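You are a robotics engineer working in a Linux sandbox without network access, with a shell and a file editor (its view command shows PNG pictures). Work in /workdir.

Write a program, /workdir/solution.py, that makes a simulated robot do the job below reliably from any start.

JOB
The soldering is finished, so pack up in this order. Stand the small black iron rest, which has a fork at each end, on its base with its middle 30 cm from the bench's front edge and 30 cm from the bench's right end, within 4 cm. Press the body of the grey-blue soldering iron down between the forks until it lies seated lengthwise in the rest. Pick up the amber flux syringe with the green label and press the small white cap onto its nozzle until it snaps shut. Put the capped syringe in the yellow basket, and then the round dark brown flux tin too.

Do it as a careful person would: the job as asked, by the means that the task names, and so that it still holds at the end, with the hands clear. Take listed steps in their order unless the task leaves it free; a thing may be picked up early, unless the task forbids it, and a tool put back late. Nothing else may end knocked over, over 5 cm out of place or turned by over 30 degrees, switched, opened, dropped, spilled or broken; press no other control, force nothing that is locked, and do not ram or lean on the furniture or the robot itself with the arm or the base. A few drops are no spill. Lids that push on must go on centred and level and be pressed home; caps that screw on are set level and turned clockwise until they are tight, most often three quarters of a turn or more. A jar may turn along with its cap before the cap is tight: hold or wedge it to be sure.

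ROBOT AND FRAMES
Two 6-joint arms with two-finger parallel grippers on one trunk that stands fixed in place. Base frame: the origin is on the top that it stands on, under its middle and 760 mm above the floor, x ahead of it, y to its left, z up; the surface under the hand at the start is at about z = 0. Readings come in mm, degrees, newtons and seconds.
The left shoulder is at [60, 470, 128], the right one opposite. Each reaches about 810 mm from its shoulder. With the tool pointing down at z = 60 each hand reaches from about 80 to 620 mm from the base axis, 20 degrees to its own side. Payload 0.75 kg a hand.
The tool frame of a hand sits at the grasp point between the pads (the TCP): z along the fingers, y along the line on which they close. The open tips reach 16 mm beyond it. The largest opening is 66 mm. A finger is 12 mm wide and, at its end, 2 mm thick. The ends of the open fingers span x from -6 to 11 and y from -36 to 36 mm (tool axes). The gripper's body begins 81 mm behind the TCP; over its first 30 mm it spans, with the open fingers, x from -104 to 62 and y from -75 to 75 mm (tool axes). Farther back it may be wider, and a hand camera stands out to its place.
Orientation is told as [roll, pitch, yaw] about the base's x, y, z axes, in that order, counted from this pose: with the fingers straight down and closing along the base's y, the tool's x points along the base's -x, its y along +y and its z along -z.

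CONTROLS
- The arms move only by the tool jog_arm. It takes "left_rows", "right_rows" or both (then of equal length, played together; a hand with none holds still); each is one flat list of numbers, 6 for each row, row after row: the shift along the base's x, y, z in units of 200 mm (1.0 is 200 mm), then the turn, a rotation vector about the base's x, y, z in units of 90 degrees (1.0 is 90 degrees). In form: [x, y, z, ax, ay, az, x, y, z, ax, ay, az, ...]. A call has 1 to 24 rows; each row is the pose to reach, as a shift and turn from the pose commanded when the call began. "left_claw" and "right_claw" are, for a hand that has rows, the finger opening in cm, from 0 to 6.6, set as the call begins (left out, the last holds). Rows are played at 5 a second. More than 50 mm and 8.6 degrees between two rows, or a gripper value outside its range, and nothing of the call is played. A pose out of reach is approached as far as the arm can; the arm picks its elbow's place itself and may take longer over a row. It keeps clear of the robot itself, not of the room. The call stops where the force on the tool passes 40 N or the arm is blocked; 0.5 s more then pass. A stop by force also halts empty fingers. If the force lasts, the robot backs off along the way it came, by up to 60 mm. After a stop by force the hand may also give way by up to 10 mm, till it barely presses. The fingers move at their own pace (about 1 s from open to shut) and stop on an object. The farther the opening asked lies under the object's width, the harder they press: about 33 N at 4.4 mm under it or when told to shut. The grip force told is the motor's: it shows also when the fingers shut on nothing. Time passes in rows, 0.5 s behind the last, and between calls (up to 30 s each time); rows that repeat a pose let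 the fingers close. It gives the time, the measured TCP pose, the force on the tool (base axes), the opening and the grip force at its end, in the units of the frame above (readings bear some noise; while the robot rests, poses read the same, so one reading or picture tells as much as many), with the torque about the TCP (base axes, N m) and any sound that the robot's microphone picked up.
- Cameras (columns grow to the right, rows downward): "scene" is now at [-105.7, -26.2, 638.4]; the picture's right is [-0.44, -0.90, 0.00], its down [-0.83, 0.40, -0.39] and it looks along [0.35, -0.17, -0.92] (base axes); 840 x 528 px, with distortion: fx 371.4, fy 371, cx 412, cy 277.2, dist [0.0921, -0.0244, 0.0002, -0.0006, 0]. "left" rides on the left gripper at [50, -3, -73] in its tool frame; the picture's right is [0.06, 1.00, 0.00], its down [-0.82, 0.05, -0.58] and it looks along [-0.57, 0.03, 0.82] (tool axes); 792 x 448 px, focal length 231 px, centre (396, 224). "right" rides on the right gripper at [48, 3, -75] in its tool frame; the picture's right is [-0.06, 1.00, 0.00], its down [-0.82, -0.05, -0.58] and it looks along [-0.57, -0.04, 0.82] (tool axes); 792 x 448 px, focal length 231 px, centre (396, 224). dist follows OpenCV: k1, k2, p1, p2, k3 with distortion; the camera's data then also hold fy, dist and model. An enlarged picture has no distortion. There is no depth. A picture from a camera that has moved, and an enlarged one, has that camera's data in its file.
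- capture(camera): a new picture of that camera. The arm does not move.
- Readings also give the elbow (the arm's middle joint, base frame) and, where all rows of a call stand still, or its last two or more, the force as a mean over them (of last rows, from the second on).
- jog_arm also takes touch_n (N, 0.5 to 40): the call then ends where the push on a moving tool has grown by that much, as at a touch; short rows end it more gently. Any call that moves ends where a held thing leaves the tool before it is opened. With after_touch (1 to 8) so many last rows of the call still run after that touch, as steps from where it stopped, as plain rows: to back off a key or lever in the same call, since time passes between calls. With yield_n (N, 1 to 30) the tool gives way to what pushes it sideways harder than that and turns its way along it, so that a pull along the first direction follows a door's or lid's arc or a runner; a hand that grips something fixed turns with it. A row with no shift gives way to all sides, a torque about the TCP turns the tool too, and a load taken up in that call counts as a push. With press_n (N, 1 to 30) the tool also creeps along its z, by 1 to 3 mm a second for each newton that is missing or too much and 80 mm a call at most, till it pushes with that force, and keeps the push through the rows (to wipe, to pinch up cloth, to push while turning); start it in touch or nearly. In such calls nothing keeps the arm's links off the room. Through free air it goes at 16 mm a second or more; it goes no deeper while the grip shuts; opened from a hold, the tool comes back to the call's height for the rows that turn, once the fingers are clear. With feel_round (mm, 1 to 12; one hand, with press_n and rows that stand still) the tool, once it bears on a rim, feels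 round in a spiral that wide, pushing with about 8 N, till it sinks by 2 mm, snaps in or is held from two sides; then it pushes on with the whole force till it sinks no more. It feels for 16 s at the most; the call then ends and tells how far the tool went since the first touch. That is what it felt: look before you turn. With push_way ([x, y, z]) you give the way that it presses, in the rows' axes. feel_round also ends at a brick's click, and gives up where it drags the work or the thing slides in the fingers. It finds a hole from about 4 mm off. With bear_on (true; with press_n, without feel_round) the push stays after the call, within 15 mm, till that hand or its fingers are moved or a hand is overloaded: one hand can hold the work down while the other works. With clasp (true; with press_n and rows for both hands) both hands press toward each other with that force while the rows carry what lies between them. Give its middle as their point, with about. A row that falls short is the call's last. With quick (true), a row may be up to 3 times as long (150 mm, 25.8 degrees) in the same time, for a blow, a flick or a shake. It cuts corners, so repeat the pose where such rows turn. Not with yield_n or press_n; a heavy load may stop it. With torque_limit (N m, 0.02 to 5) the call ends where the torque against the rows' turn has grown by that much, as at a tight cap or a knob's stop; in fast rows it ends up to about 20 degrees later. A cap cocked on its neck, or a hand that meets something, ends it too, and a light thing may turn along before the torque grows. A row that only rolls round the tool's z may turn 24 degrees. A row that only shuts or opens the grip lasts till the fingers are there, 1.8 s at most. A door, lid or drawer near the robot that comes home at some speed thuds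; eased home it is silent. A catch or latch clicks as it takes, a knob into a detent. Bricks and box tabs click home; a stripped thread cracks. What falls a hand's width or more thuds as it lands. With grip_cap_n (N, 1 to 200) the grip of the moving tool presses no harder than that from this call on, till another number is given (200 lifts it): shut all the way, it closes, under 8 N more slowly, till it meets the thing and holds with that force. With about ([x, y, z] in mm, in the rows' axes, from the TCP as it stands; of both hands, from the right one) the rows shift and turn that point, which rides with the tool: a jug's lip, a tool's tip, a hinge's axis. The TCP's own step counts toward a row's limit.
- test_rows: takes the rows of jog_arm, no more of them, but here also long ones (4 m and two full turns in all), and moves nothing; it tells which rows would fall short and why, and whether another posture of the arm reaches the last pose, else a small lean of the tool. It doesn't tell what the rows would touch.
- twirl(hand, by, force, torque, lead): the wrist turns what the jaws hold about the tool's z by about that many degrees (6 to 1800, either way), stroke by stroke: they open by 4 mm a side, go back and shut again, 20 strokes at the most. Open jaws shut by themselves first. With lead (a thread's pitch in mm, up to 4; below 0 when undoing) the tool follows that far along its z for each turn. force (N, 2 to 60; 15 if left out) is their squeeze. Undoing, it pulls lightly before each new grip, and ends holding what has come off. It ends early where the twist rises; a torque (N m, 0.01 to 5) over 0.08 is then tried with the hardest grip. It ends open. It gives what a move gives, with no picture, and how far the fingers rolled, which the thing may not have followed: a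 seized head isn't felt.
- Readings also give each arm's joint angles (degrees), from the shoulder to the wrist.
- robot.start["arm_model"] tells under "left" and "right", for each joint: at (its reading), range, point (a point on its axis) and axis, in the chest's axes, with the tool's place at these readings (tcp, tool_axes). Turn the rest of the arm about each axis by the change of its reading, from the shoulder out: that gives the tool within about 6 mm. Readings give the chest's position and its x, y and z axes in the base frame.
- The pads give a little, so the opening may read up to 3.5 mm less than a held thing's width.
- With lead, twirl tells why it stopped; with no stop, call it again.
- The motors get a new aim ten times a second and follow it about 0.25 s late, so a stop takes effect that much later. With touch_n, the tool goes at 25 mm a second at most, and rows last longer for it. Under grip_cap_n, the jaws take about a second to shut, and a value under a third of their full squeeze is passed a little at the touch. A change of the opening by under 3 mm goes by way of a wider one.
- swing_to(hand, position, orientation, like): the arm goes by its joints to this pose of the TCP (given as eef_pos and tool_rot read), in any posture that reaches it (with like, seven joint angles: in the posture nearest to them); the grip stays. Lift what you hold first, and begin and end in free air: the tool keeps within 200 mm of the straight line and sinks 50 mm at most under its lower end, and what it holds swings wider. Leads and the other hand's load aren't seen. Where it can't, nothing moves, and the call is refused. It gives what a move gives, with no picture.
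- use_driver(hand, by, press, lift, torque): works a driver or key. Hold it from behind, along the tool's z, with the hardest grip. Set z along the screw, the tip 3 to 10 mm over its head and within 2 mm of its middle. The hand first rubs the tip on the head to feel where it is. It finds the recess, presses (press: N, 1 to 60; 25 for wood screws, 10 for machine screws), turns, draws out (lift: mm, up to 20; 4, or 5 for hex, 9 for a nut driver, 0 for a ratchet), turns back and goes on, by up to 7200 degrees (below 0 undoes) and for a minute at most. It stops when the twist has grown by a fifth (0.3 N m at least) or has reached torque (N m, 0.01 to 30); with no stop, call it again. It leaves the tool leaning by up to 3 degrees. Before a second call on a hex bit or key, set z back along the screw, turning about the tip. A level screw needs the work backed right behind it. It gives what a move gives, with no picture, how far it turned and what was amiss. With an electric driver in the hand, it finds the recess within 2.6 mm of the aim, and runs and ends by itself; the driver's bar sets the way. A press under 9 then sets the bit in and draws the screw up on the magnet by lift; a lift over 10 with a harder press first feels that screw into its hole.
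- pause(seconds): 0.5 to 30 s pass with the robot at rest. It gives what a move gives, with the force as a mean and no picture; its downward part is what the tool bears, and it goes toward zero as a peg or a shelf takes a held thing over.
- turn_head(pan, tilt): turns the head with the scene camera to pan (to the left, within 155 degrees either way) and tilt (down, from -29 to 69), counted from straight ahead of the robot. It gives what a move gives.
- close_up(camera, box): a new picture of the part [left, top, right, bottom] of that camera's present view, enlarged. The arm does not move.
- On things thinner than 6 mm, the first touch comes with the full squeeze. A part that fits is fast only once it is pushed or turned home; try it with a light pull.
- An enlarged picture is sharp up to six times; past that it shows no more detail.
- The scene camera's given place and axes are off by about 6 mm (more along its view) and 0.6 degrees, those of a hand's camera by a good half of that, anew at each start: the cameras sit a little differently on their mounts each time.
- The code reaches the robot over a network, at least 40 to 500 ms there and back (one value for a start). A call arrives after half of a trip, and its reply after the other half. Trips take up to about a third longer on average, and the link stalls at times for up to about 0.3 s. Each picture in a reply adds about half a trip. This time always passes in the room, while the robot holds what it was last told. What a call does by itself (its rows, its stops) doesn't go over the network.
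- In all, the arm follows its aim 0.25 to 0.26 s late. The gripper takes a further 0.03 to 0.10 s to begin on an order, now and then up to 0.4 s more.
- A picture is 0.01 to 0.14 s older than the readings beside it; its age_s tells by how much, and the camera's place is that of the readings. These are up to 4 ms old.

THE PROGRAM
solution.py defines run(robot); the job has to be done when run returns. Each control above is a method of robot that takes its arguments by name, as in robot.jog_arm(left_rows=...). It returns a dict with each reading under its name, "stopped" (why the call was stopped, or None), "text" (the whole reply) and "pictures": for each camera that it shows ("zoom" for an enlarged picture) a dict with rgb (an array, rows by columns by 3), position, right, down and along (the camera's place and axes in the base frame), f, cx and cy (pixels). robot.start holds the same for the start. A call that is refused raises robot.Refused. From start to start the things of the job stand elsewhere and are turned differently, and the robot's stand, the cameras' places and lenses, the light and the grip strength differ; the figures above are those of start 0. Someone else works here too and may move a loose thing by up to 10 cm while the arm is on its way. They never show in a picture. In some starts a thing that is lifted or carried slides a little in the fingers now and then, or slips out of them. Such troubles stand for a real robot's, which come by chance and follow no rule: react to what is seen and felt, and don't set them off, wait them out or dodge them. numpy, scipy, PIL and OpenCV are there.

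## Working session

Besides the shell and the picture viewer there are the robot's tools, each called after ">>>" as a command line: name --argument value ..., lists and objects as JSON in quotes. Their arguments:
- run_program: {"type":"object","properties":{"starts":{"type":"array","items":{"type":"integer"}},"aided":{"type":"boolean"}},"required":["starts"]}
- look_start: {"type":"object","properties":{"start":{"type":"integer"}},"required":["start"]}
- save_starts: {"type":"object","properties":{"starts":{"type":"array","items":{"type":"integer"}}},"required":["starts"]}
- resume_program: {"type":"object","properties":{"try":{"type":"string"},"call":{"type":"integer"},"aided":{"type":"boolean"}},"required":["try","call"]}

Start 0 reads:
time: 0.0
left_eef_pos: [396.9, 469.3, 279.1]
left_tool_rot: [0.2, 0.5, 0.0]
left_wrist_force: [0.2, -0.1, 0.3]
left_torque: [0.0, -0.01, 0.01]
left_width: 65.9
left_grasp_force: 0.0
left_joint angles: [0.2, -3.2, 0.0, 84.1, -0.2, 99.7, 0.1]
left_elbow: [103.0, 469.9, 430.9]
right_eef_pos: [286.0, -357.1, 282.4]
right_tool_rot: [-0.2, 0.3, 0.1]
right_wrist_force: [-0.6, -0.8, 0.4]
right_torque: [-0.03, 0.0, 0.0]
right_width: 65.9
right_grasp_force: 0.2
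right_joint angles: [26.6, -19.1, 0.0, 99.2, -0.1, 100.2, 26.5]
right_elbow: [23.2, -488.9, 431.0]
chest position: [-0.0, 0.0, 128.2]
chest axes: [[1.0, -0.0002, 0.0], [0.0002, 1.0, 0.0], [0.0, 0.0, 1.0]]
head pan, tilt: [-25.8, 67.2]
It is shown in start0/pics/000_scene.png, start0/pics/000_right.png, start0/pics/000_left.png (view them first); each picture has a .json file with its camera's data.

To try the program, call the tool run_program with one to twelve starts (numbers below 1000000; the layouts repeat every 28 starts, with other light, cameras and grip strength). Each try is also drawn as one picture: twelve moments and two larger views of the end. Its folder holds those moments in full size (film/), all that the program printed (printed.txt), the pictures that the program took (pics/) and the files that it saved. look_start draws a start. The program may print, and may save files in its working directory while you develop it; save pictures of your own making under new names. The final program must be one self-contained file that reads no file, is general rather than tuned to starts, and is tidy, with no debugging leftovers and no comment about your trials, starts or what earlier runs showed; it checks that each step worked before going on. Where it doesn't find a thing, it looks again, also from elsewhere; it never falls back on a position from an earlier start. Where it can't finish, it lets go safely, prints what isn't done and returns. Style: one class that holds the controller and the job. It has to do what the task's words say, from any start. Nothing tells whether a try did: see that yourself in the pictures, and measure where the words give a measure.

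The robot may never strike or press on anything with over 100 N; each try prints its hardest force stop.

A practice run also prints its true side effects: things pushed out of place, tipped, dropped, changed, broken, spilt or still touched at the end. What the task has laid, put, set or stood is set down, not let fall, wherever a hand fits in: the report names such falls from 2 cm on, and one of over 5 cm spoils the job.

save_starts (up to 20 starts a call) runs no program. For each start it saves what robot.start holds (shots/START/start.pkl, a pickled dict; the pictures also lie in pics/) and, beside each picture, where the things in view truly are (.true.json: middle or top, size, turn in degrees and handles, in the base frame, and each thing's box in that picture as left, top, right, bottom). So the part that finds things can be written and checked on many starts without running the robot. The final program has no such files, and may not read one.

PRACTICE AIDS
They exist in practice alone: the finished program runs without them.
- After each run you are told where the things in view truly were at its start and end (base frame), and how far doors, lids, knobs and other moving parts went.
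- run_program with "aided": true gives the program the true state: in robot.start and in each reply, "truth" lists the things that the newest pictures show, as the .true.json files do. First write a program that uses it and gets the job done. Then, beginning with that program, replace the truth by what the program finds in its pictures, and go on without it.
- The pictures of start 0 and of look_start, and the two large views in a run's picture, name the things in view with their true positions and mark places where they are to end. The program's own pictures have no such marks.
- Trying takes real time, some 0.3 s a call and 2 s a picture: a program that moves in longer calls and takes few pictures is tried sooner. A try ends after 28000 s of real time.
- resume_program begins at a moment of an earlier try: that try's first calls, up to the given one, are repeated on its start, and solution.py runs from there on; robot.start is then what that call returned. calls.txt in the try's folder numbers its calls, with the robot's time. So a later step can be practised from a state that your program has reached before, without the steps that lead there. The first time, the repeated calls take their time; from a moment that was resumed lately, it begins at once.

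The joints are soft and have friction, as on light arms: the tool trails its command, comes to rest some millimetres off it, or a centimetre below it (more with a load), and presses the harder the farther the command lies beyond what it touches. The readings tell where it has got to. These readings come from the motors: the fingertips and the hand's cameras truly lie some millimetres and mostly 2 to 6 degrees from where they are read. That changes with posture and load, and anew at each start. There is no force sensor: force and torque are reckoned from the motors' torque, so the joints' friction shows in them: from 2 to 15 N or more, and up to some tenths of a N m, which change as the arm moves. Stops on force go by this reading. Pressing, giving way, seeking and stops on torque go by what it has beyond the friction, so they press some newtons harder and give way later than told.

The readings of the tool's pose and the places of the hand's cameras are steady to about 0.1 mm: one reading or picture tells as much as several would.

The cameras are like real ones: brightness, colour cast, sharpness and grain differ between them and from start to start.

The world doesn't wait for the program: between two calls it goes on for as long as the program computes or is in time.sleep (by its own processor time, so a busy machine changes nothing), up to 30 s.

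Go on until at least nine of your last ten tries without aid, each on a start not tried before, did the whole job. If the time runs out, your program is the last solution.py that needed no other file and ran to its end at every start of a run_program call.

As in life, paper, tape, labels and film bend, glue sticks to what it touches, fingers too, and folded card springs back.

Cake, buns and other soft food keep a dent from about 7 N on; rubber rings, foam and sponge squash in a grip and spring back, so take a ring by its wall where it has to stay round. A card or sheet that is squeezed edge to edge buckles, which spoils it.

```bash
cd /workdir && ls -laR . | head -50 && cat start0/pics/*.json && nproc && free -g && python3 -c "import cv2,numpy,scipy;print(cv2.__version__,numpy.__version__,scipy.__version__)"; pip list 2>/dev/null
```

```text
.:
total 16
drwxr-xr-x  4 agent agent 4096 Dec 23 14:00 .
drwxr-xr-x 22 root  root  4096 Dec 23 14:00 ..
drwxr-xr-x  2 agent agent 4096 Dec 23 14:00 pics
drwxr-xr-x  3 agent agent 4096 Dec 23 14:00 start0

./pics:
total 8
drwxr-xr-x 2 agent agent 4096 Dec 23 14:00 .
drwxr-xr-x 4 agent agent 4096 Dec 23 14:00 ..

./start0:
total 12
drwxr-xr-x 3 agent agent 4096 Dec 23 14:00 .
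drwxr-xr-x 4 agent agent 4096 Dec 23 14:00 ..
drwxr-xr-x 2 agent agent 4096 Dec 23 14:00 pics

./start0/pics:
total 1728
drwxr-xr-x 2 agent agent   4096 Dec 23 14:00 .
drwxr-xr-x 3 agent agent   4096 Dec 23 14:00 ..
-rw-r--r-- 1 agent agent    193 Jan  1  1970 000_left.json
-rw-r--r-- 1 agent agent 511346 Jan  1  1970 000_left.png
-rw-r--r-- 1 agent agent    198 Jan  1  1970 000_right.json
-rw-r--r-- 1 agent agent 540683 Jan  1  1970 000_right.png
-rw-r--r-- 1 agent agent    275 Jan  1  1970 000_scene.json
-rw-r--r-- 1 agent agent 689188 Jan  1  1970 000_scene.png
{"position": [347.3, 465.7, 351.2], "right": [-0.0582, 0.9983, 0.003], "down": [0.8227, 0.0463, 0.5666], "along": [0.5655, 0.0354, -0.8241], "f": 231.2, "cx": 396.0, "cy": 224.0, "age_s": 0.11}{"position": [238.2, -354.5, 357.2], "right": [0.0601, 0.9982, -0.0054], "down": [0.8202, -0.0463, 0.5702], "along": [0.5689, -0.0387, -0.8215], "f": 231.2, "cx": 396.0, "cy": 224.0, "age_s": 0.128}{"position": [-105.7, -26.2, 638.4], "right": [-0.4353, -0.9003, 0.0], "down": [-0.8297, 0.4012, -0.3881], "along": [0.3494, -0.169, -0.9216], "f": 371.4, "cx": 412.0, "cy": 277.2, "fy": 371.0, "dist": [0.0921, -0.0244, 0.0002, -0.0006, 0], "model": "radial", "age_s": 0.118}2
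               total        used        free      shared  buff/cache   available
Mem:               3           0           3           0           0           3
Swap:              0           0           0
4.12.0 2.3.5 1.16.1
```

View /workdir/start0/pics/000_scene.png

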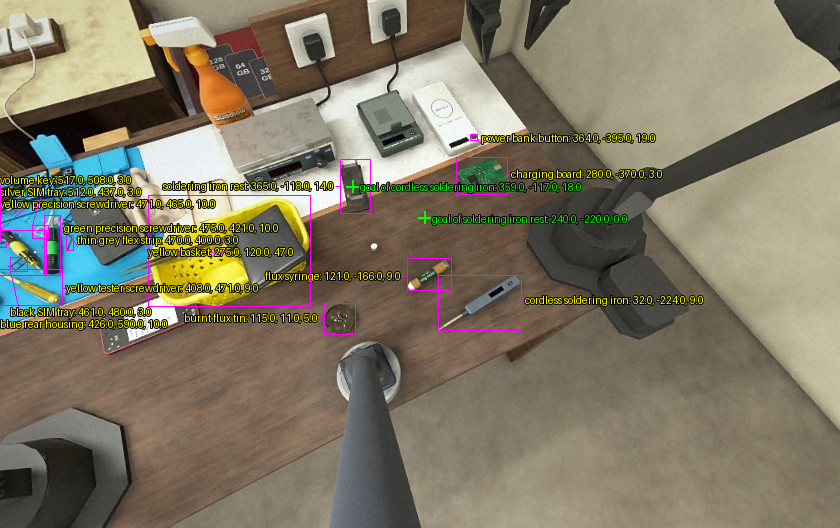

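View /workdir/start0/pics/000_right.png

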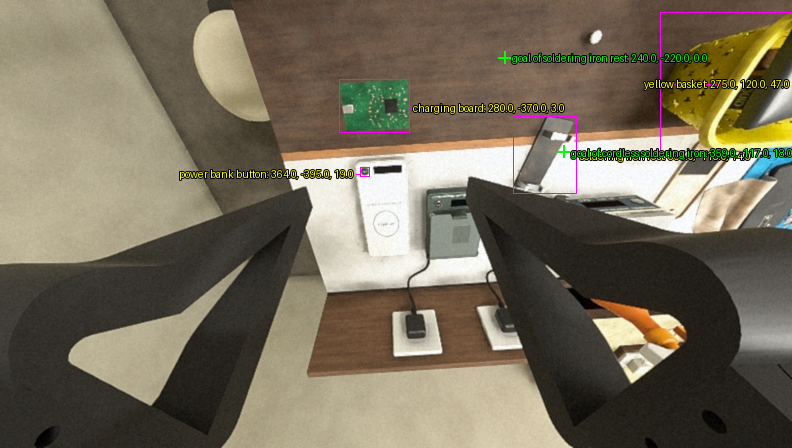

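View /workdir/start0/pics/000_left.png

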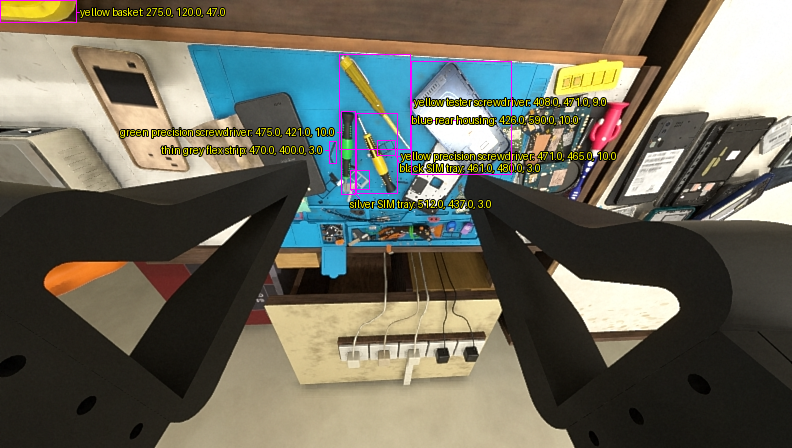

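>>> save_starts --starts '[0,1,2,3,4,5,6,7,8,9,10,11,12,13,14,15,16,17,18,19]'

```text
shots/0: start.pkl, pics/000_scene.true.json, pics/000_right.true.json, pics/000_left.true.json
shots/1: start.pkl, pics/000_scene.true.json, pics/000_right.true.json, pics/000_left.true.json
shots/2: start.pkl, pics/000_scene.true.json, pics/000_right.true.json, pics/000_left.true.json
shots/3: start.pkl, pics/000_scene.true.json, pics/000_right.true.json, pics/000_left.true.json
shots/4: start.pkl, pics/000_scene.true.json, pics/000_right.true.json, pics/000_left.true.json
shots/5: start.pkl, pics/000_scene.true.json, pics/000_right.true.json, pics/000_left.true.json
shots/6: start.pkl, pics/000_scene.true.json, pics/000_right.true.json, pics/000_left.true.json
shots/7: start.pkl, pics/000_scene.true.json, pics/000_right.true.json, pics/000_left.true.json
shots/8: start.pkl, pics/000_scene.true.json, pics/000_right.true.json, pics/000_left.true.json
shots/9: start.pkl, pics/000_scene.true.json, pics/000_right.true.json, pics/000_left.true.json
shots/10: start.pkl, pics/000_scene.true.json, pics/000_right.true.json, pics/000_left.true.json
shots/11: start.pkl, pics/000_scene.true.json, pics/000_right.true.json, pics/000_left.true.json
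shots/12: start.pkl, pics/000_scene.true.json, pics/000_right.true.json, pics/000_left.true.json
shots/13: start.pkl, pics/000_scene.true.json, pics/000_right.true.json, pics/000_left.true.json
shots/14: start.pkl, pics/000_scene.true.json, pics/000_right.true.json, pics/000_left.true.json
shots/15: start.pkl, pics/000_scene.true.json, pics/000_right.true.json, pics/000_left.true.json
shots/16: start.pkl, pics/000_scene.true.json, pics/000_right.true.json, pics/000_left.true.json
shots/17: start.pkl, pics/000_scene.true.json, pics/000_right.true.json, pics/000_left.true.json
shots/18: start.pkl, pics/000_scene.true.json, pics/000_right.true.json, pics/000_left.true.json
shots/19: start.pkl, pics/000_scene.true.json, pics/000_right.true.json, pics/000_left.true.json
```

>>> save_starts --starts '[20,21,22,23,24,25,26,27,28,29,30,31,32,33,34,35,36,37,38,39]'

```text
shots/20: start.pkl, pics/000_scene.true.json, pics/000_right.true.json, pics/000_left.true.json
shots/21: start.pkl, pics/000_scene.true.json, pics/000_right.true.json, pics/000_left.true.json
shots/22: start.pkl, pics/000_scene.true.json, pics/000_right.true.json, pics/000_left.true.json
shots/23: start.pkl, pics/000_scene.true.json, pics/000_right.true.json, pics/000_left.true.json
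shots/24: start.pkl, pics/000_scene.true.json, pics/000_right.true.json, pics/000_left.true.json
shots/25: start.pkl, pics/000_scene.true.json, pics/000_right.true.json, pics/000_left.true.json
shots/26: start.pkl, pics/000_scene.true.json, pics/000_right.true.json, pics/000_left.true.json
shots/27: start.pkl, pics/000_scene.true.json, pics/000_right.true.json, pics/000_left.true.json
shots/28: start.pkl, pics/000_scene.true.json, pics/000_right.true.json, pics/000_left.true.json
shots/29: start.pkl, pics/000_scene.true.json, pics/000_right.true.json, pics/000_left.true.json
shots/30: start.pkl, pics/000_scene.true.json, pics/000_right.true.json, pics/000_left.true.json
shots/31: start.pkl, pics/000_scene.true.json, pics/000_right.true.json, pics/000_left.true.json
shots/32: start.pkl, pics/000_scene.true.json, pics/000_right.true.json, pics/000_left.true.json
shots/33: start.pkl, pics/000_scene.true.json, pics/000_right.true.json, pics/000_left.true.json
shots/34: start.pkl, pics/000_scene.true.json, pics/000_right.true.json, pics/000_left.true.json
shots/35: start.pkl, pics/000_scene.true.json, pics/000_right.true.json, pics/000_left.true.json
shots/36: start.pkl, pics/000_scene.true.json, pics/000_right.true.json, pics/000_left.true.json
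shots/37: start.pkl, pics/000_scene.true.json, pics/000_right.true.json, pics/000_left.true.json
shots/38: start.pkl, pics/000_scene.true.json, pics/000_right.true.json, pics/000_left.true.json
shots/39: start.pkl, pics/000_scene.true.json, pics/000_right.true.json, pics/000_left.true.json
```

```bash
cd /workdir && ls -R shots/0; cat shots/0/pics/000_scene.true.json; echo; python3 -c "
import pickle,pprint
d=pickle.load(open('shots/0/start.pkl','rb'))
for k,v in d.items():
    if k=='pictures':
        for c,p in v.items(): print(c,{a:(b if a!='rgb' else b.shape) for a,b in p.items()})
    else: print(k,':',pprint.pformat(v,width=200))
"
```

```text
shots/0:
pics
start.pkl

shots/0/pics:
000_left.json
000_left.png
000_left.true.json
000_right.json
000_right.png
000_right.true.json
000_scene.json
000_scene.png
000_scene.true.json
{"time_s": 0.0, "things": [{"name": "soldering iron rest", "centre": [365.0, -118.0, 14.0], "size": [112.0, 44.0, 28.0], "yaw": 167.0, "tilt": 0, "foot_top_z": [0.0, 28.0], "box": [340, 159, 370, 213]}, {"name": "cordless soldering iron", "centre": [32.0, -224.0, 9.0], "size": [175.0, 20.0, 17.0], "yaw": 97.0, "tilt": 0, "foot_top_z": [0.0, 17.0], "box": [438, 275, 521, 330]}, {"name": "iron rest", "top": [359.0, -117.0, 18.0], "size": [200.0, 24.0], "yaw": 167.0}, {"name": "flux syringe", "centre": [121.0, -166.0, 9.0], "size": [18.0, 24.0, 86.0], "yaw": -81.0, "tilt": 90, "foot_top_z": [-1.0, 18.0], "box": [407, 258, 451, 290]}, {"name": "yellow basket", "centre": [275.0, 120.0, 47.0], "size": [239.0, 132.0, 94.0], "yaw": -90.0, "tilt": 0, "foot_top_z": [0.0, 94.0], "box": [148, 195, 310, 306]}, {"name": "burnt flux tin", "centre": [115.0, 11.0, 5.0], "size": [53.0, 52.0, 10.0], "yaw": -12.0, "tilt": 0, "foot_top_z": [0.0, 10.0], "box": [324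, 303, 355, 334]}, {"name": "yellow tester screwdriver", "centre": [408.0, 471.0, 9.0], "size": [137.0, 14.0, 14.0], "yaw": 40.0, "tilt": 0, "foot_top_z": [1.0, 16.0], "box": [-8, 269, 62, 305]}, {"name": "green precision screwdriver", "centre": [475.0, 421.0, 10.0], "size": [125.0, 18.0, 18.0], "yaw": -6.0, "tilt": 1, "foot_top_z": [0.0, 20.0], "box": [44, 215, 60, 275]}, {"name": "power bank button", "centre": [364.0, -395.0, 19.0], "handles": [[364.0, -395.0, 20.0]], "moves": "slides", "axis": [0.0, 0.0, -1.0], "now": -0.0, "shut_open": [0.0, 2.0], "box": [470, 134, 477, 140]}, {"name": "charging board", "centre": [280.0, -370.0, 3.0], "size": [90.0, 60.0, 6.0], "yaw": -90.0, "tilt": 0, "foot_top_z": [0.0, 6.0], "box": [456, 157, 507, 194]}, {"name": "yellow precision screwdriver", "centre": [471.0, 465.0, 10.0], "size": [125.0, 18.0, 18.0], "yaw": -156.0, "tilt": 1, "foot_top_z": [0.0, 20.0], "box": [-2, 230, 46, 275]}, {"name": "black SIM tray", "centre": [461.0, 480.0, 3.0], "size": [25.0, 18.0, 2.0], "yaw": 118.0, "tilt": 0, "foot_top_z": [2.0, 4.0], "box": [10, 257, 27, 271]}, {"name": "thin grey flex strip", "centre": [470.0, 400.0, 3.0], "size": [35.0, 9.0, 1.0], "yaw": -16.0, "tilt": 0, "foot_top_z": [2.0, 3.0], "box": [66, 235, 73, 250]}, {"name": "blue rear housing", "centre": [426.0, 590.0, 10.0], "size": [154.0, 75.0, 8.0], "yaw": 48.0, "tilt": 4, "foot_top_z": [2.0, 18.0], "box": [-52, 281, -1, 337]}, {"name": "silver SIM tray", "centre": [512.0, 437.0, 3.0], "size": [28.0, 20.0, 2.0], "yaw": -134.0, "tilt": 0, "foot_top_z": [2.0, 4.0], "box": [32, 225, 48, 238]}, {"name": "volume key", "centre": [517.0, 508.0, 3.0], "size": [20.0, 3.0, 2.0], "yaw": 86.0, "tilt": 0, "foot_top_z": [2.0, 4.0], "box": [-8, 241, 6, 247]}]}
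stopped : None
text : ('time: 0.0\n'
 'left_eef_pos: [396.9, 469.3, 279.1]\n'
 'left_tool_rot: [0.2, 0.5, 0.0]\n'
 'left_wrist_force: [0.2, -0.1, 0.3]\n'
 'left_torque: [0.0, -0.01, 0.01]\n'
 'left_width: 65.9\n'
 'left_grasp_force: 0.0\n'
 'left_joint angles: [0.2, -3.2, 0.0, 84.1, -0.2, 99.7, 0.1]\n'
 'left_elbow: [103.0, 469.9, 430.9]\n'
 'right_eef_pos: [286.0, -357.1, 282.4]\n'
 'right_tool_rot: [-0.2, 0.3, 0.1]\n'
 'right_wrist_force: [-0.6, -0.8, 0.4]\n'
 'right_torque: [-0.03, 0.0, 0.0]\n'
 'right_width: 65.9\n'
 'right_grasp_force: 0.2\n'
 'right_joint angles: [26.6, -19.1, 0.0, 99.2, -0.1, 100.2, 26.5]\n'
 'right_elbow: [23.2, -488.9, 431.0]\n'
 'chest position: [-0.0, 0.0, 128.2]\n'
 'chest axes: [[1.0, -0.0002, 0.0], [0.0002, 1.0, 0.0], [0.0, 0.0, 1.0]]\n'
 'head pan, tilt: [-25.8, 67.2]')
time : 0.0
left_eef_pos : [396.9, 469.3, 279.1]
left_tool_rot : [0.2, 0.5, 0.0]
left_wrist_force : [0.2, -0.1, 0.3]
left_torque : [0.0, -0.01, 0.01]
left_width : 65.9
left_grasp_force : 0.0
left_joint angles : [0.2, -3.2, 0.0, 84.1, -0.2, 99.7, 0.1]
left_elbow : [103.0, 469.9, 430.9]
right_eef_pos : [286.0, -357.1, 282.4]
right_tool_rot : [-0.2, 0.3, 0.1]
right_wrist_force : [-0.6, -0.8, 0.4]
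right_torque : [-0.03, 0.0, 0.0]
right_width : 65.9
right_grasp_force : 0.2
right_joint angles : [26.6, -19.1, 0.0, 99.2, -0.1, 100.2, 26.5]
right_elbow : [23.2, -488.9, 431.0]
chest position : [-0.0, 0.0, 128.2]
chest axes : [[1.0, -0.0002, 0.0], [0.0002, 1.0, 0.0], [0.0, 0.0, 1.0]]
head pan, tilt : [-25.8, 67.2]
scene {'position': array([-105.7,  -26.2,  638.4]), 'right': array([-0.4353, -0.9003,  0.    ]), 'down': array([-0.8297,  0.4012, -0.3881]), 'along': array([ 0.3494, -0.169 , -0.9216]), 'f': 371.4, 'cx': 412.0, 'cy': 277.2, 'fy': 371.0, 'dist': array([ 0.0921, -0.0244,  0.0002, -0.0006,  0.    ]), 'model': 'radial', 'age_s': 0.118, 'rgb': (528, 840, 3)}
right {'position': array([ 238.2, -354.5,  357.2]), 'right': array([ 0.0601,  0.9982, -0.0054]), 'down': array([ 0.8202, -0.0463,  0.5702]), 'along': array([ 0.5689, -0.0387, -0.8215]), 'f': 231.2, 'cx': 396.0, 'cy': 224.0, 'age_s': 0.128, 'rgb': (448, 792, 3)}
left {'position': array([347.3, 465.7, 351.2]), 'right': array([-0.0582,  0.9983,  0.003 ]), 'down': array([0.8227, 0.0463, 0.5666]), 'along': array([ 0.5655,  0.0354, -0.8241]), 'f': 231.2, 'cx': 396.0, 'cy': 224.0, 'age_s': 0.11, 'rgb': (448, 792, 3)}
arm_model : {'left': {'at': [0.18, -3.25, 0.0, 84.09, -0.19, 99.69, 0.11],
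          'axis': [[0.0, 0.0, -1.0], [0.0032, 1.0, 0.0], [0.0, 0.0, 0.0], [0.0032, 1.0, 0.0], [-0.9873, 0.0031, -0.1591], [0.0026, 1.0, 0.0034], [0.0094, -0.0034, 1.0]],
          'point': [[60.0, 470.0, -48.0], [60.0, 470.0, 0.0], [60.0, 470.0, 0.0], [102.5, 469.9, 302.9], [299.9, 469.2, 334.7], [398.6, 468.9, 350.7], [397.7, 469.3, 245.9]],
          'range': [[-175.0, 175.0], [-104.0, 70.0], [0.0, 0.0], [2.0, 178.0], [-175.0, 175.0], [-105.0, 126.0], [-175.0, 175.0]],
          'slides': [False, False, False, False, False, False, False],
          'tcp': [396.8, 469.6, 150.9],
          'tool_axes': [[-1.0, -0.0001, 0.0086], [-0.0001, 1.0, 0.0034], [-0.0086, 0.0034, -1.0]]},
 'right': {'at': [26.63, -19.07, 0.0, 99.25, -0.07, 100.2, 26.49],
           'axis': [[0.0, 0.0, 1.0], [-0.4482, 0.894, 0.0], [0.0, 0.0, 0.0], [-0.4482, 0.894, 0.0], [0.8808, 0.4416, 0.1707], [-0.448, 0.894, -0.0012], [-0.0053, -0.004, -1.0]],
           'point': [[60.0, -470.0, -48.0], [60.0, -470.0, 0.0], [60.0, -470.0, 0.0], [22.7, -488.7, 303.0], [198.8, -400.4, 337.2], [286.9, -356.2, 354.2], [286.4, -356.7, 249.5]],
           'range': [[-175.0, 175.0], [-104.0, 70.0], [0.0, 0.0], [2.0, 178.0], [-175.0, 175.0], [-105.0, 126.0], [-175.0, 175.0]],
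           'slides': [False, False, False, False, False, False, False],
           'tcp': [285.9, -357.0, 154.5],
           'tool_axes': [[-1.0, -0.0014, 0.0045], [-0.0014, 1.0, -0.004], [-0.0045, -0.004, -1.0]]}}
```

```bash
cd /workdir && cat > tab.py <<'E'
import json,pickle,sys
names=['soldering iron rest','cordless soldering iron','flux syringe','yellow basket','burnt flux tin']
alln=set()
for s in range(40):
    t=json.load(open(f'shots/{s}/pics/000_scene.true.json'))['things']
    d=pickle.load(open(f'shots/{s}/start.pkl','rb'))
    T={x['name']:x for x in t}
    for c in ('left','right'):
        for x in json.load(open(f'shots/{s}/pics/000_{c}.true.json'))['things']: T.setdefault(x['name'],x)
    alln|=set(T)
    print(s,' | '.join((f"{[int(v) for v in T[n]['centre']]} y{int(T[n]['yaw'])} t{T[n]['tilt']}" if n in T else '-') for n in names+['charging board']), d['head pan, tilt'], d['right_eef_pos'],d['left_eef_pos'])
print(alln)
E
python3 tab.py
python3 -c "
from PIL import Image
for k in range(0,28,4):
    im=Image.new('RGB',(1680,1056))
    for i in range(4):
        im.paste(Image.open(f'shots/{k+i}/pics/000_scene.png'),((i%2)*840,(i//2)*528))
    im.save(f'pics/m{k}.png')
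"
```

```text
0 [365, -118, 14] y167 t0 | [32, -224, 9] y97 t0 | [121, -166, 9] y-81 t90 | [275, 120, 47] y-90 t0 | [115, 11, 5] y-12 t0 | [280, -370, 3] y-90 t0 [-25.8, 67.2] [286.0, -357.1, 282.4] [396.9, 469.3, 279.1]
1 [346, -103, 14] y-140 t0 | [81, -290, 9] y-41 t0 | [121, -166, 9] y-81 t90 | [275, 120, 47] y-90 t0 | [188, -50, 5] y168 t0 | [280, -370, 3] y-90 t0 [-27.5, 61.4] [324.7, -382.6, 323.7] [300.1, 469.9, 319.7]
2 [300, -201, 14] y133 t0 | [62, -323, 9] y166 t0 | [121, -216, 9] y-81 t90 | [274, 70, 47] y-90 t0 | [4, -117, 5] y170 t0 | [280, -420, 3] y-90 t0 [5.5, 62.8] [348.2, -411.9, 282.2] [397.1, 469.6, 277.7]
3 [317, -145, 14] y-31 t0 | [26, -193, 9] y94 t0 | [121, -166, 9] y-81 t90 | [275, 120, 47] y-90 t0 | [113, -42, 5] y-107 t0 | [280, -370, 3] y-90 t0 [-26.8, 62.9] [289.9, -302.7, 337.8] [300.8, 469.9, 325.5]
4 [315, -252, 14] y-57 t0 | [62, -297, 9] y-87 t0 | [121, -166, 9] y-81 t90 | [275, 120, 47] y-90 t0 | [34, 91, 5] y162 t0 | [280, -370, 3] y-90 t0 [-22.6, 67.6] [352.6, -423.9, 304.2] [397.3, 470.5, 300.2]
5 [230, -236, 14] y88 t0 | [-85, -354, 9] y14 t0 | [21, -266, 9] y-81 t90 | [175, 20, 47] y-90 t0 | [-93, -105, 5] y144 t0 | - [2.6, 68.8] [361.2, -453.9, 318.1] [300.4, 470.0, 326.8]
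6 [365, -101, 14] y-138 t0 | [110, -303, 9] y-90 t0 | [121, -166, 9] y-81 t90 | [275, 120, 47] y-90 t0 | [146, -30, 5] y-56 t0 | [280, -370, 3] y-90 t0 [-22.9, 67.7] [349.2, -411.0, 282.3] [396.7, 469.6, 277.4]
7 [346, -171, 14] y83 t0 | [-8, -247, 9] y-106 t0 | [121, -166, 9] y-81 t90 | [274, 120, 47] y-90 t0 | [52, -96, 5] y156 t0 | [280, -370, 3] y-90 t0 [-25.4, 63.9] [271.1, -349.5, 340.2] [300.0, 470.4, 325.8]
8 [296, -154, 14] y5 t0 | [81, -313, 9] y-18 t0 | [121, -216, 9] y-81 t90 | [275, 70, 47] y-90 t0 | [130, -64, 5] y16 t0 | [280, -420, 3] y-90 t0 [4.5, 61.9] [331.4, -463.6, 353.4] [300.4, 470.2, 326.1]
9 [291, -154, 14] y-70 t0 | [50, -263, 9] y108 t0 | [121, -166, 9] y-81 t90 | [275, 120, 47] y-90 t0 | [93, 63, 5] y83 t0 | [280, -370, 3] y-90 t0 [-14.2, 67.3] [338.4, -415.3, 308.9] [397.4, 469.6, 305.4]
10 [350, -171, 14] y70 t0 | [-7, -208, 9] y103 t0 | [121, -166, 9] y-81 t90 | [274, 120, 47] y-90 t0 | [125, 84, 5] y52 t0 | [280, -370, 3] y-90 t0 [-26.4, 66.6] [317.6, -425.0, 282.7] [397.0, 470.4, 278.5]
11 [207, -134, 14] y-77 t0 | [-69, -308, 9] y-62 t0 | [21, -166, 9] y-81 t90 | [175, 120, 47] y-90 t0 | - | [180, -370, 3] y-90 t0 [-30.9, 68.8] [287.0, -440.2, 314.9] [300.2, 469.7, 326.5]
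12 [356, -120, 14] y156 t0 | [30, -203, 9] y109 t0 | [121, -166, 9] y-81 t90 | [275, 120, 47] y-90 t0 | [227, -50, 5] y-172 t0 | [280, -370, 3] y-90 t0 [-12.1, 68.4] [278.2, -364.7, 308.7] [397.0, 469.6, 303.5]
13 [346, -102, 14] y15 t0 | [21, -273, 9] y-47 t0 | [121, -166, 9] y-81 t90 | [274, 120, 47] y-90 t0 | [56, 81, 5] y-177 t0 | [280, -370, 3] y-90 t0 [-27.3, 68.8] [305.4, -286.1, 281.9] [396.6, 469.7, 277.0]
14 [343, -214, 14] y-179 t0 | [80, -343, 9] y-172 t0 | [121, -216, 9] y-81 t90 | [275, 70, 47] y-90 t0 | [100, 39, 5] y-4 t0 | [280, -420, 3] y-90 t0 [5.5, 68.8] [261.1, -381.6, 352.0] [300.8, 470.1, 326.2]
15 [361, -247, 14] y-77 t0 | [33, -293, 9] y-86 t0 | [121, -216, 9] y-81 t90 | [275, 70, 47] y-90 t0 | [115, -45, 5] y68 t0 | [280, -420, 3] y-90 t0 [5.6, 68.8] [261.5, -326.8, 364.3] [300.7, 470.2, 326.4]
16 [379, -169, 14] y-104 t0 | [31, -301, 9] y-76 t0 | [121, -216, 9] y-81 t90 | [275, 70, 47] y-90 t0 | [115, -62, 5] y-54 t0 | [280, -420, 3] y-90 t0 [9.2, 67.9] [262.2, -409.6, 282.6] [397.0, 469.8, 278.7]
17 [262, -200, 14] y33 t0 | [-82, -306, 9] y77 t0 | [21, -266, 9] y-81 t90 | [175, 20, 47] y-90 t0 | [-90, -126, 5] y-91 t0 | - [1.5, 68.8] [305.7, -429.4, 362.3] [300.5, 469.9, 326.6]
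18 [352, -129, 14] y148 t0 | [22, -292, 9] y-167 t0 | [121, -166, 9] y-81 t90 | [274, 120, 47] y-90 t0 | [116, 50, 5] y-77 t0 | [280, -370, 3] y-90 t0 [-21.3, 57.2] [300.1, -396.1, 303.1] [396.6, 470.5, 299.6]
19 [302, -125, 14] y67 t0 | [110, -303, 9] y-90 t0 | [121, -166, 9] y-81 t90 | [275, 120, 47] y-90 t0 | [2, -105, 5] y147 t0 | [280, -370, 3] y-90 t0 [-24.4, 68.5] [312.2, -468.4, 331.5] [300.2, 469.5, 326.5]
20 [260, -164, 14] y89 t0 | [-29, -330, 9] y162 t0 | [71, -216, 9] y-81 t90 | [224, 70, 47] y-90 t0 | [-46, -128, 5] y50 t0 | - [5.4, 68.8] [274.6, -365.6, 311.5] [396.9, 470.9, 306.1]
21 [317, -93, 14] y64 t0 | [0, -248, 9] y-122 t0 | [121, -166, 9] y-81 t90 | [274, 120, 47] y-90 t0 | [37, 106, 5] y-52 t0 | [280, -370, 3] y-90 t0 [-18.0, 68.8] [300.1, -331.0, 310.1] [396.5, 469.8, 305.0]
22 [359, -136, 14] y21 t0 | [5, -213, 9] y118 t0 | [121, -166, 9] y-81 t90 | [274, 120, 47] y-90 t0 | [96, 23, 5] y-73 t0 | [280, -370, 3] y-90 t0 [-23.1, 62.8] [267.3, -322.5, 363.7] [300.2, 469.6, 326.5]
23 [307, -160, 14] y115 t0 | [66, -293, 9] y0 t0 | [121, -216, 9] y-81 t90 | [275, 70, 47] y-90 t0 | [18, -113, 5] y-63 t0 | [280, -420, 3] y-90 t0 [9.4, 68.3] [286.2, -305.6, 347.8] [300.8, 470.0, 325.5]
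24 [317, -252, 14] y-52 t0 | [-4, -288, 9] y88 t0 | [121, -216, 9] y-81 t90 | [275, 70, 47] y-90 t0 | [88, -126, 5] y-166 t0 | [280, -420, 3] y-90 t0 [4.6, 66.4] [320.8, -341.2, 281.8] [396.7, 470.7, 276.7]
25 [321, -150, 14] y33 t0 | [58, -254, 9] y180 t0 | [121, -166, 9] y-81 t90 | [275, 120, 47] y-90 t0 | [121, 60, 5] y36 t0 | [280, -370, 3] y-90 t0 [-20.1, 63.9] [293.7, -346.2, 323.9] [300.7, 470.6, 319.9]
26 [251, -124, 14] y-89 t0 | [16, -226, 9] y95 t0 | [71, -216, 9] y-81 t90 | [225, 70, 47] y-90 t0 | [-64, -93, 5] y-68 t0 | - [9.2, 68.8] [226.9, -351.7, 385.9] [300.3, 470.3, 326.1]
27 [311, -137, 14] y-74 t0 | [24, -286, 9] y-85 t0 | [121, -166, 9] y-81 t90 | [275, 120, 47] y-90 t0 | [147, -69, 5] y-67 t0 | [280, -370, 3] y-90 t0 [-24.9, 68.8] [353.1, -482.6, 314.3] [300.2, 469.7, 326.7]
28 [365, -118, 14] y167 t0 | [32, -224, 9] y97 t0 | [121, -166, 9] y-81 t90 | [275, 120, 47] y-90 t0 | [115, 11, 5] y-12 t0 | [280, -370, 3] y-90 t0 [-31.6, 68.8] [292.8, -341.8, 283.0] [397.0, 469.4, 279.8]
29 [346, -103, 14] y-140 t0 | [81, -290, 9] y-41 t0 | [121, -166, 9] y-81 t90 | [275, 120, 47] y-90 t0 | [188, -50, 5] y168 t0 | [280, -370, 3] y-90 t0 [-28.5, 67.8] [318.0, -404.5, 303.5] [396.3, 469.9, 299.0]
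30 [300, -201, 14] y133 t0 | [62, -323, 9] y166 t0 | [121, -216, 9] y-81 t90 | [275, 70, 47] y-90 t0 | [4, -117, 5] y170 t0 | [280, -420, 3] y-90 t0 [6.2, 68.8] [253.4, -367.5, 383.9] [300.6, 469.6, 325.9]
31 [317, -145, 14] y-31 t0 | [26, -193, 9] y94 t0 | [121, -166, 9] y-81 t90 | [274, 120, 47] y-90 t0 | [113, -42, 5] y-107 t0 | [280, -370, 3] y-90 t0 [-14.2, 58.8] [229.6, -349.8, 370.7] [300.8, 469.9, 325.9]
32 [315, -252, 14] y-57 t0 | [62, -297, 9] y-87 t0 | [121, -166, 9] y-81 t90 | [274, 120, 47] y-90 t0 | [34, 91, 5] y162 t0 | [280, -370, 3] y-90 t0 [-20.7, 63.8] [307.0, -421.0, 343.0] [300.7, 470.6, 326.2]
33 [230, -236, 14] y88 t0 | [-85, -354, 9] y14 t0 | [21, -266, 9] y-81 t90 | [174, 20, 47] y-90 t0 | [-93, -105, 5] y144 t0 | - [0.4, 68.8] [398.4, -431.3, 281.4] [396.9, 470.4, 276.8]
34 [365, -101, 14] y-138 t0 | [110, -303, 9] y-90 t0 | [121, -166, 9] y-81 t90 | [275, 120, 47] y-90 t0 | [146, -30, 5] y-56 t0 | [280, -370, 3] y-90 t0 [-19.4, 60.1] [294.9, -297.5, 308.1] [396.6, 469.7, 303.6]
35 [346, -171, 14] y83 t0 | [-9, -247, 9] y-106 t0 | [121, -166, 9] y-81 t90 | [275, 120, 47] y-90 t0 | [52, -96, 5] y156 t0 | [280, -370, 3] y-90 t0 [-29.6, 64.4] [298.4, -338.5, 281.9] [396.4, 470.2, 276.6]
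36 [296, -154, 14] y5 t0 | [81, -313, 9] y-18 t0 | [121, -216, 9] y-81 t90 | [275, 70, 47] y-90 t0 | [130, -64, 5] y16 t0 | [280, -420, 3] y-90 t0 [7.7, 67.7] [314.1, -342.2, 282.2] [396.6, 470.8, 277.1]
37 [291, -154, 14] y-70 t0 | [50, -263, 9] y108 t0 | [121, -166, 9] y-81 t90 | [274, 120, 47] y-90 t0 | [93, 63, 5] y83 t0 | [280, -370, 3] y-90 t0 [-16.0, 65.9] [333.3, -398.9, 282.0] [396.8, 469.8, 278.2]
38 [350, -171, 14] y70 t0 | [-7, -208, 9] y103 t0 | [121, -166, 9] y-81 t90 | [274, 120, 47] y-90 t0 | [125, 84, 5] y52 t0 | [280, -370, 3] y-90 t0 [-21.3, 61.9] [336.5, -343.8, 315.9] [300.5, 470.3, 326.0]
39 [207, -134, 14] y-77 t0 | [-69, -308, 9] y-62 t0 | [21, -166, 9] y-81 t90 | [175, 120, 47] y-90 t0 | - | - [-26.4, 68.8] [336.2, -451.3, 282.3] [396.9, 469.8, 278.4]
{'shield plate', 'charging board', 'charger power button', 'long tweezers', 'soldering iron rest', 'iron rest', 'battery charger cord', 'screen hot plate plug', 'battery charger', 'blue repair mat', 'silver SIM tray', 'green precision screwdriver', 'volume key', 'repair bench', 'black SIM tray', 'black and silver mid-frame', 'key flex strip', 'olive circuit board', 'flux syringe', 'thin grey flex strip', 'burnt flux tin', 'blue rear housing', 'charger lid', 'cordless soldering iron', 'red opened phone', 'battery charger plug', 'wireless power bank', 'short blue charging board', 'soldering iron power button', 'microphone piece', 'power bank button', 'yellow basket', 'yellow precision screwdriver', 'yellow tester screwdriver', 'small steel clip'}
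```

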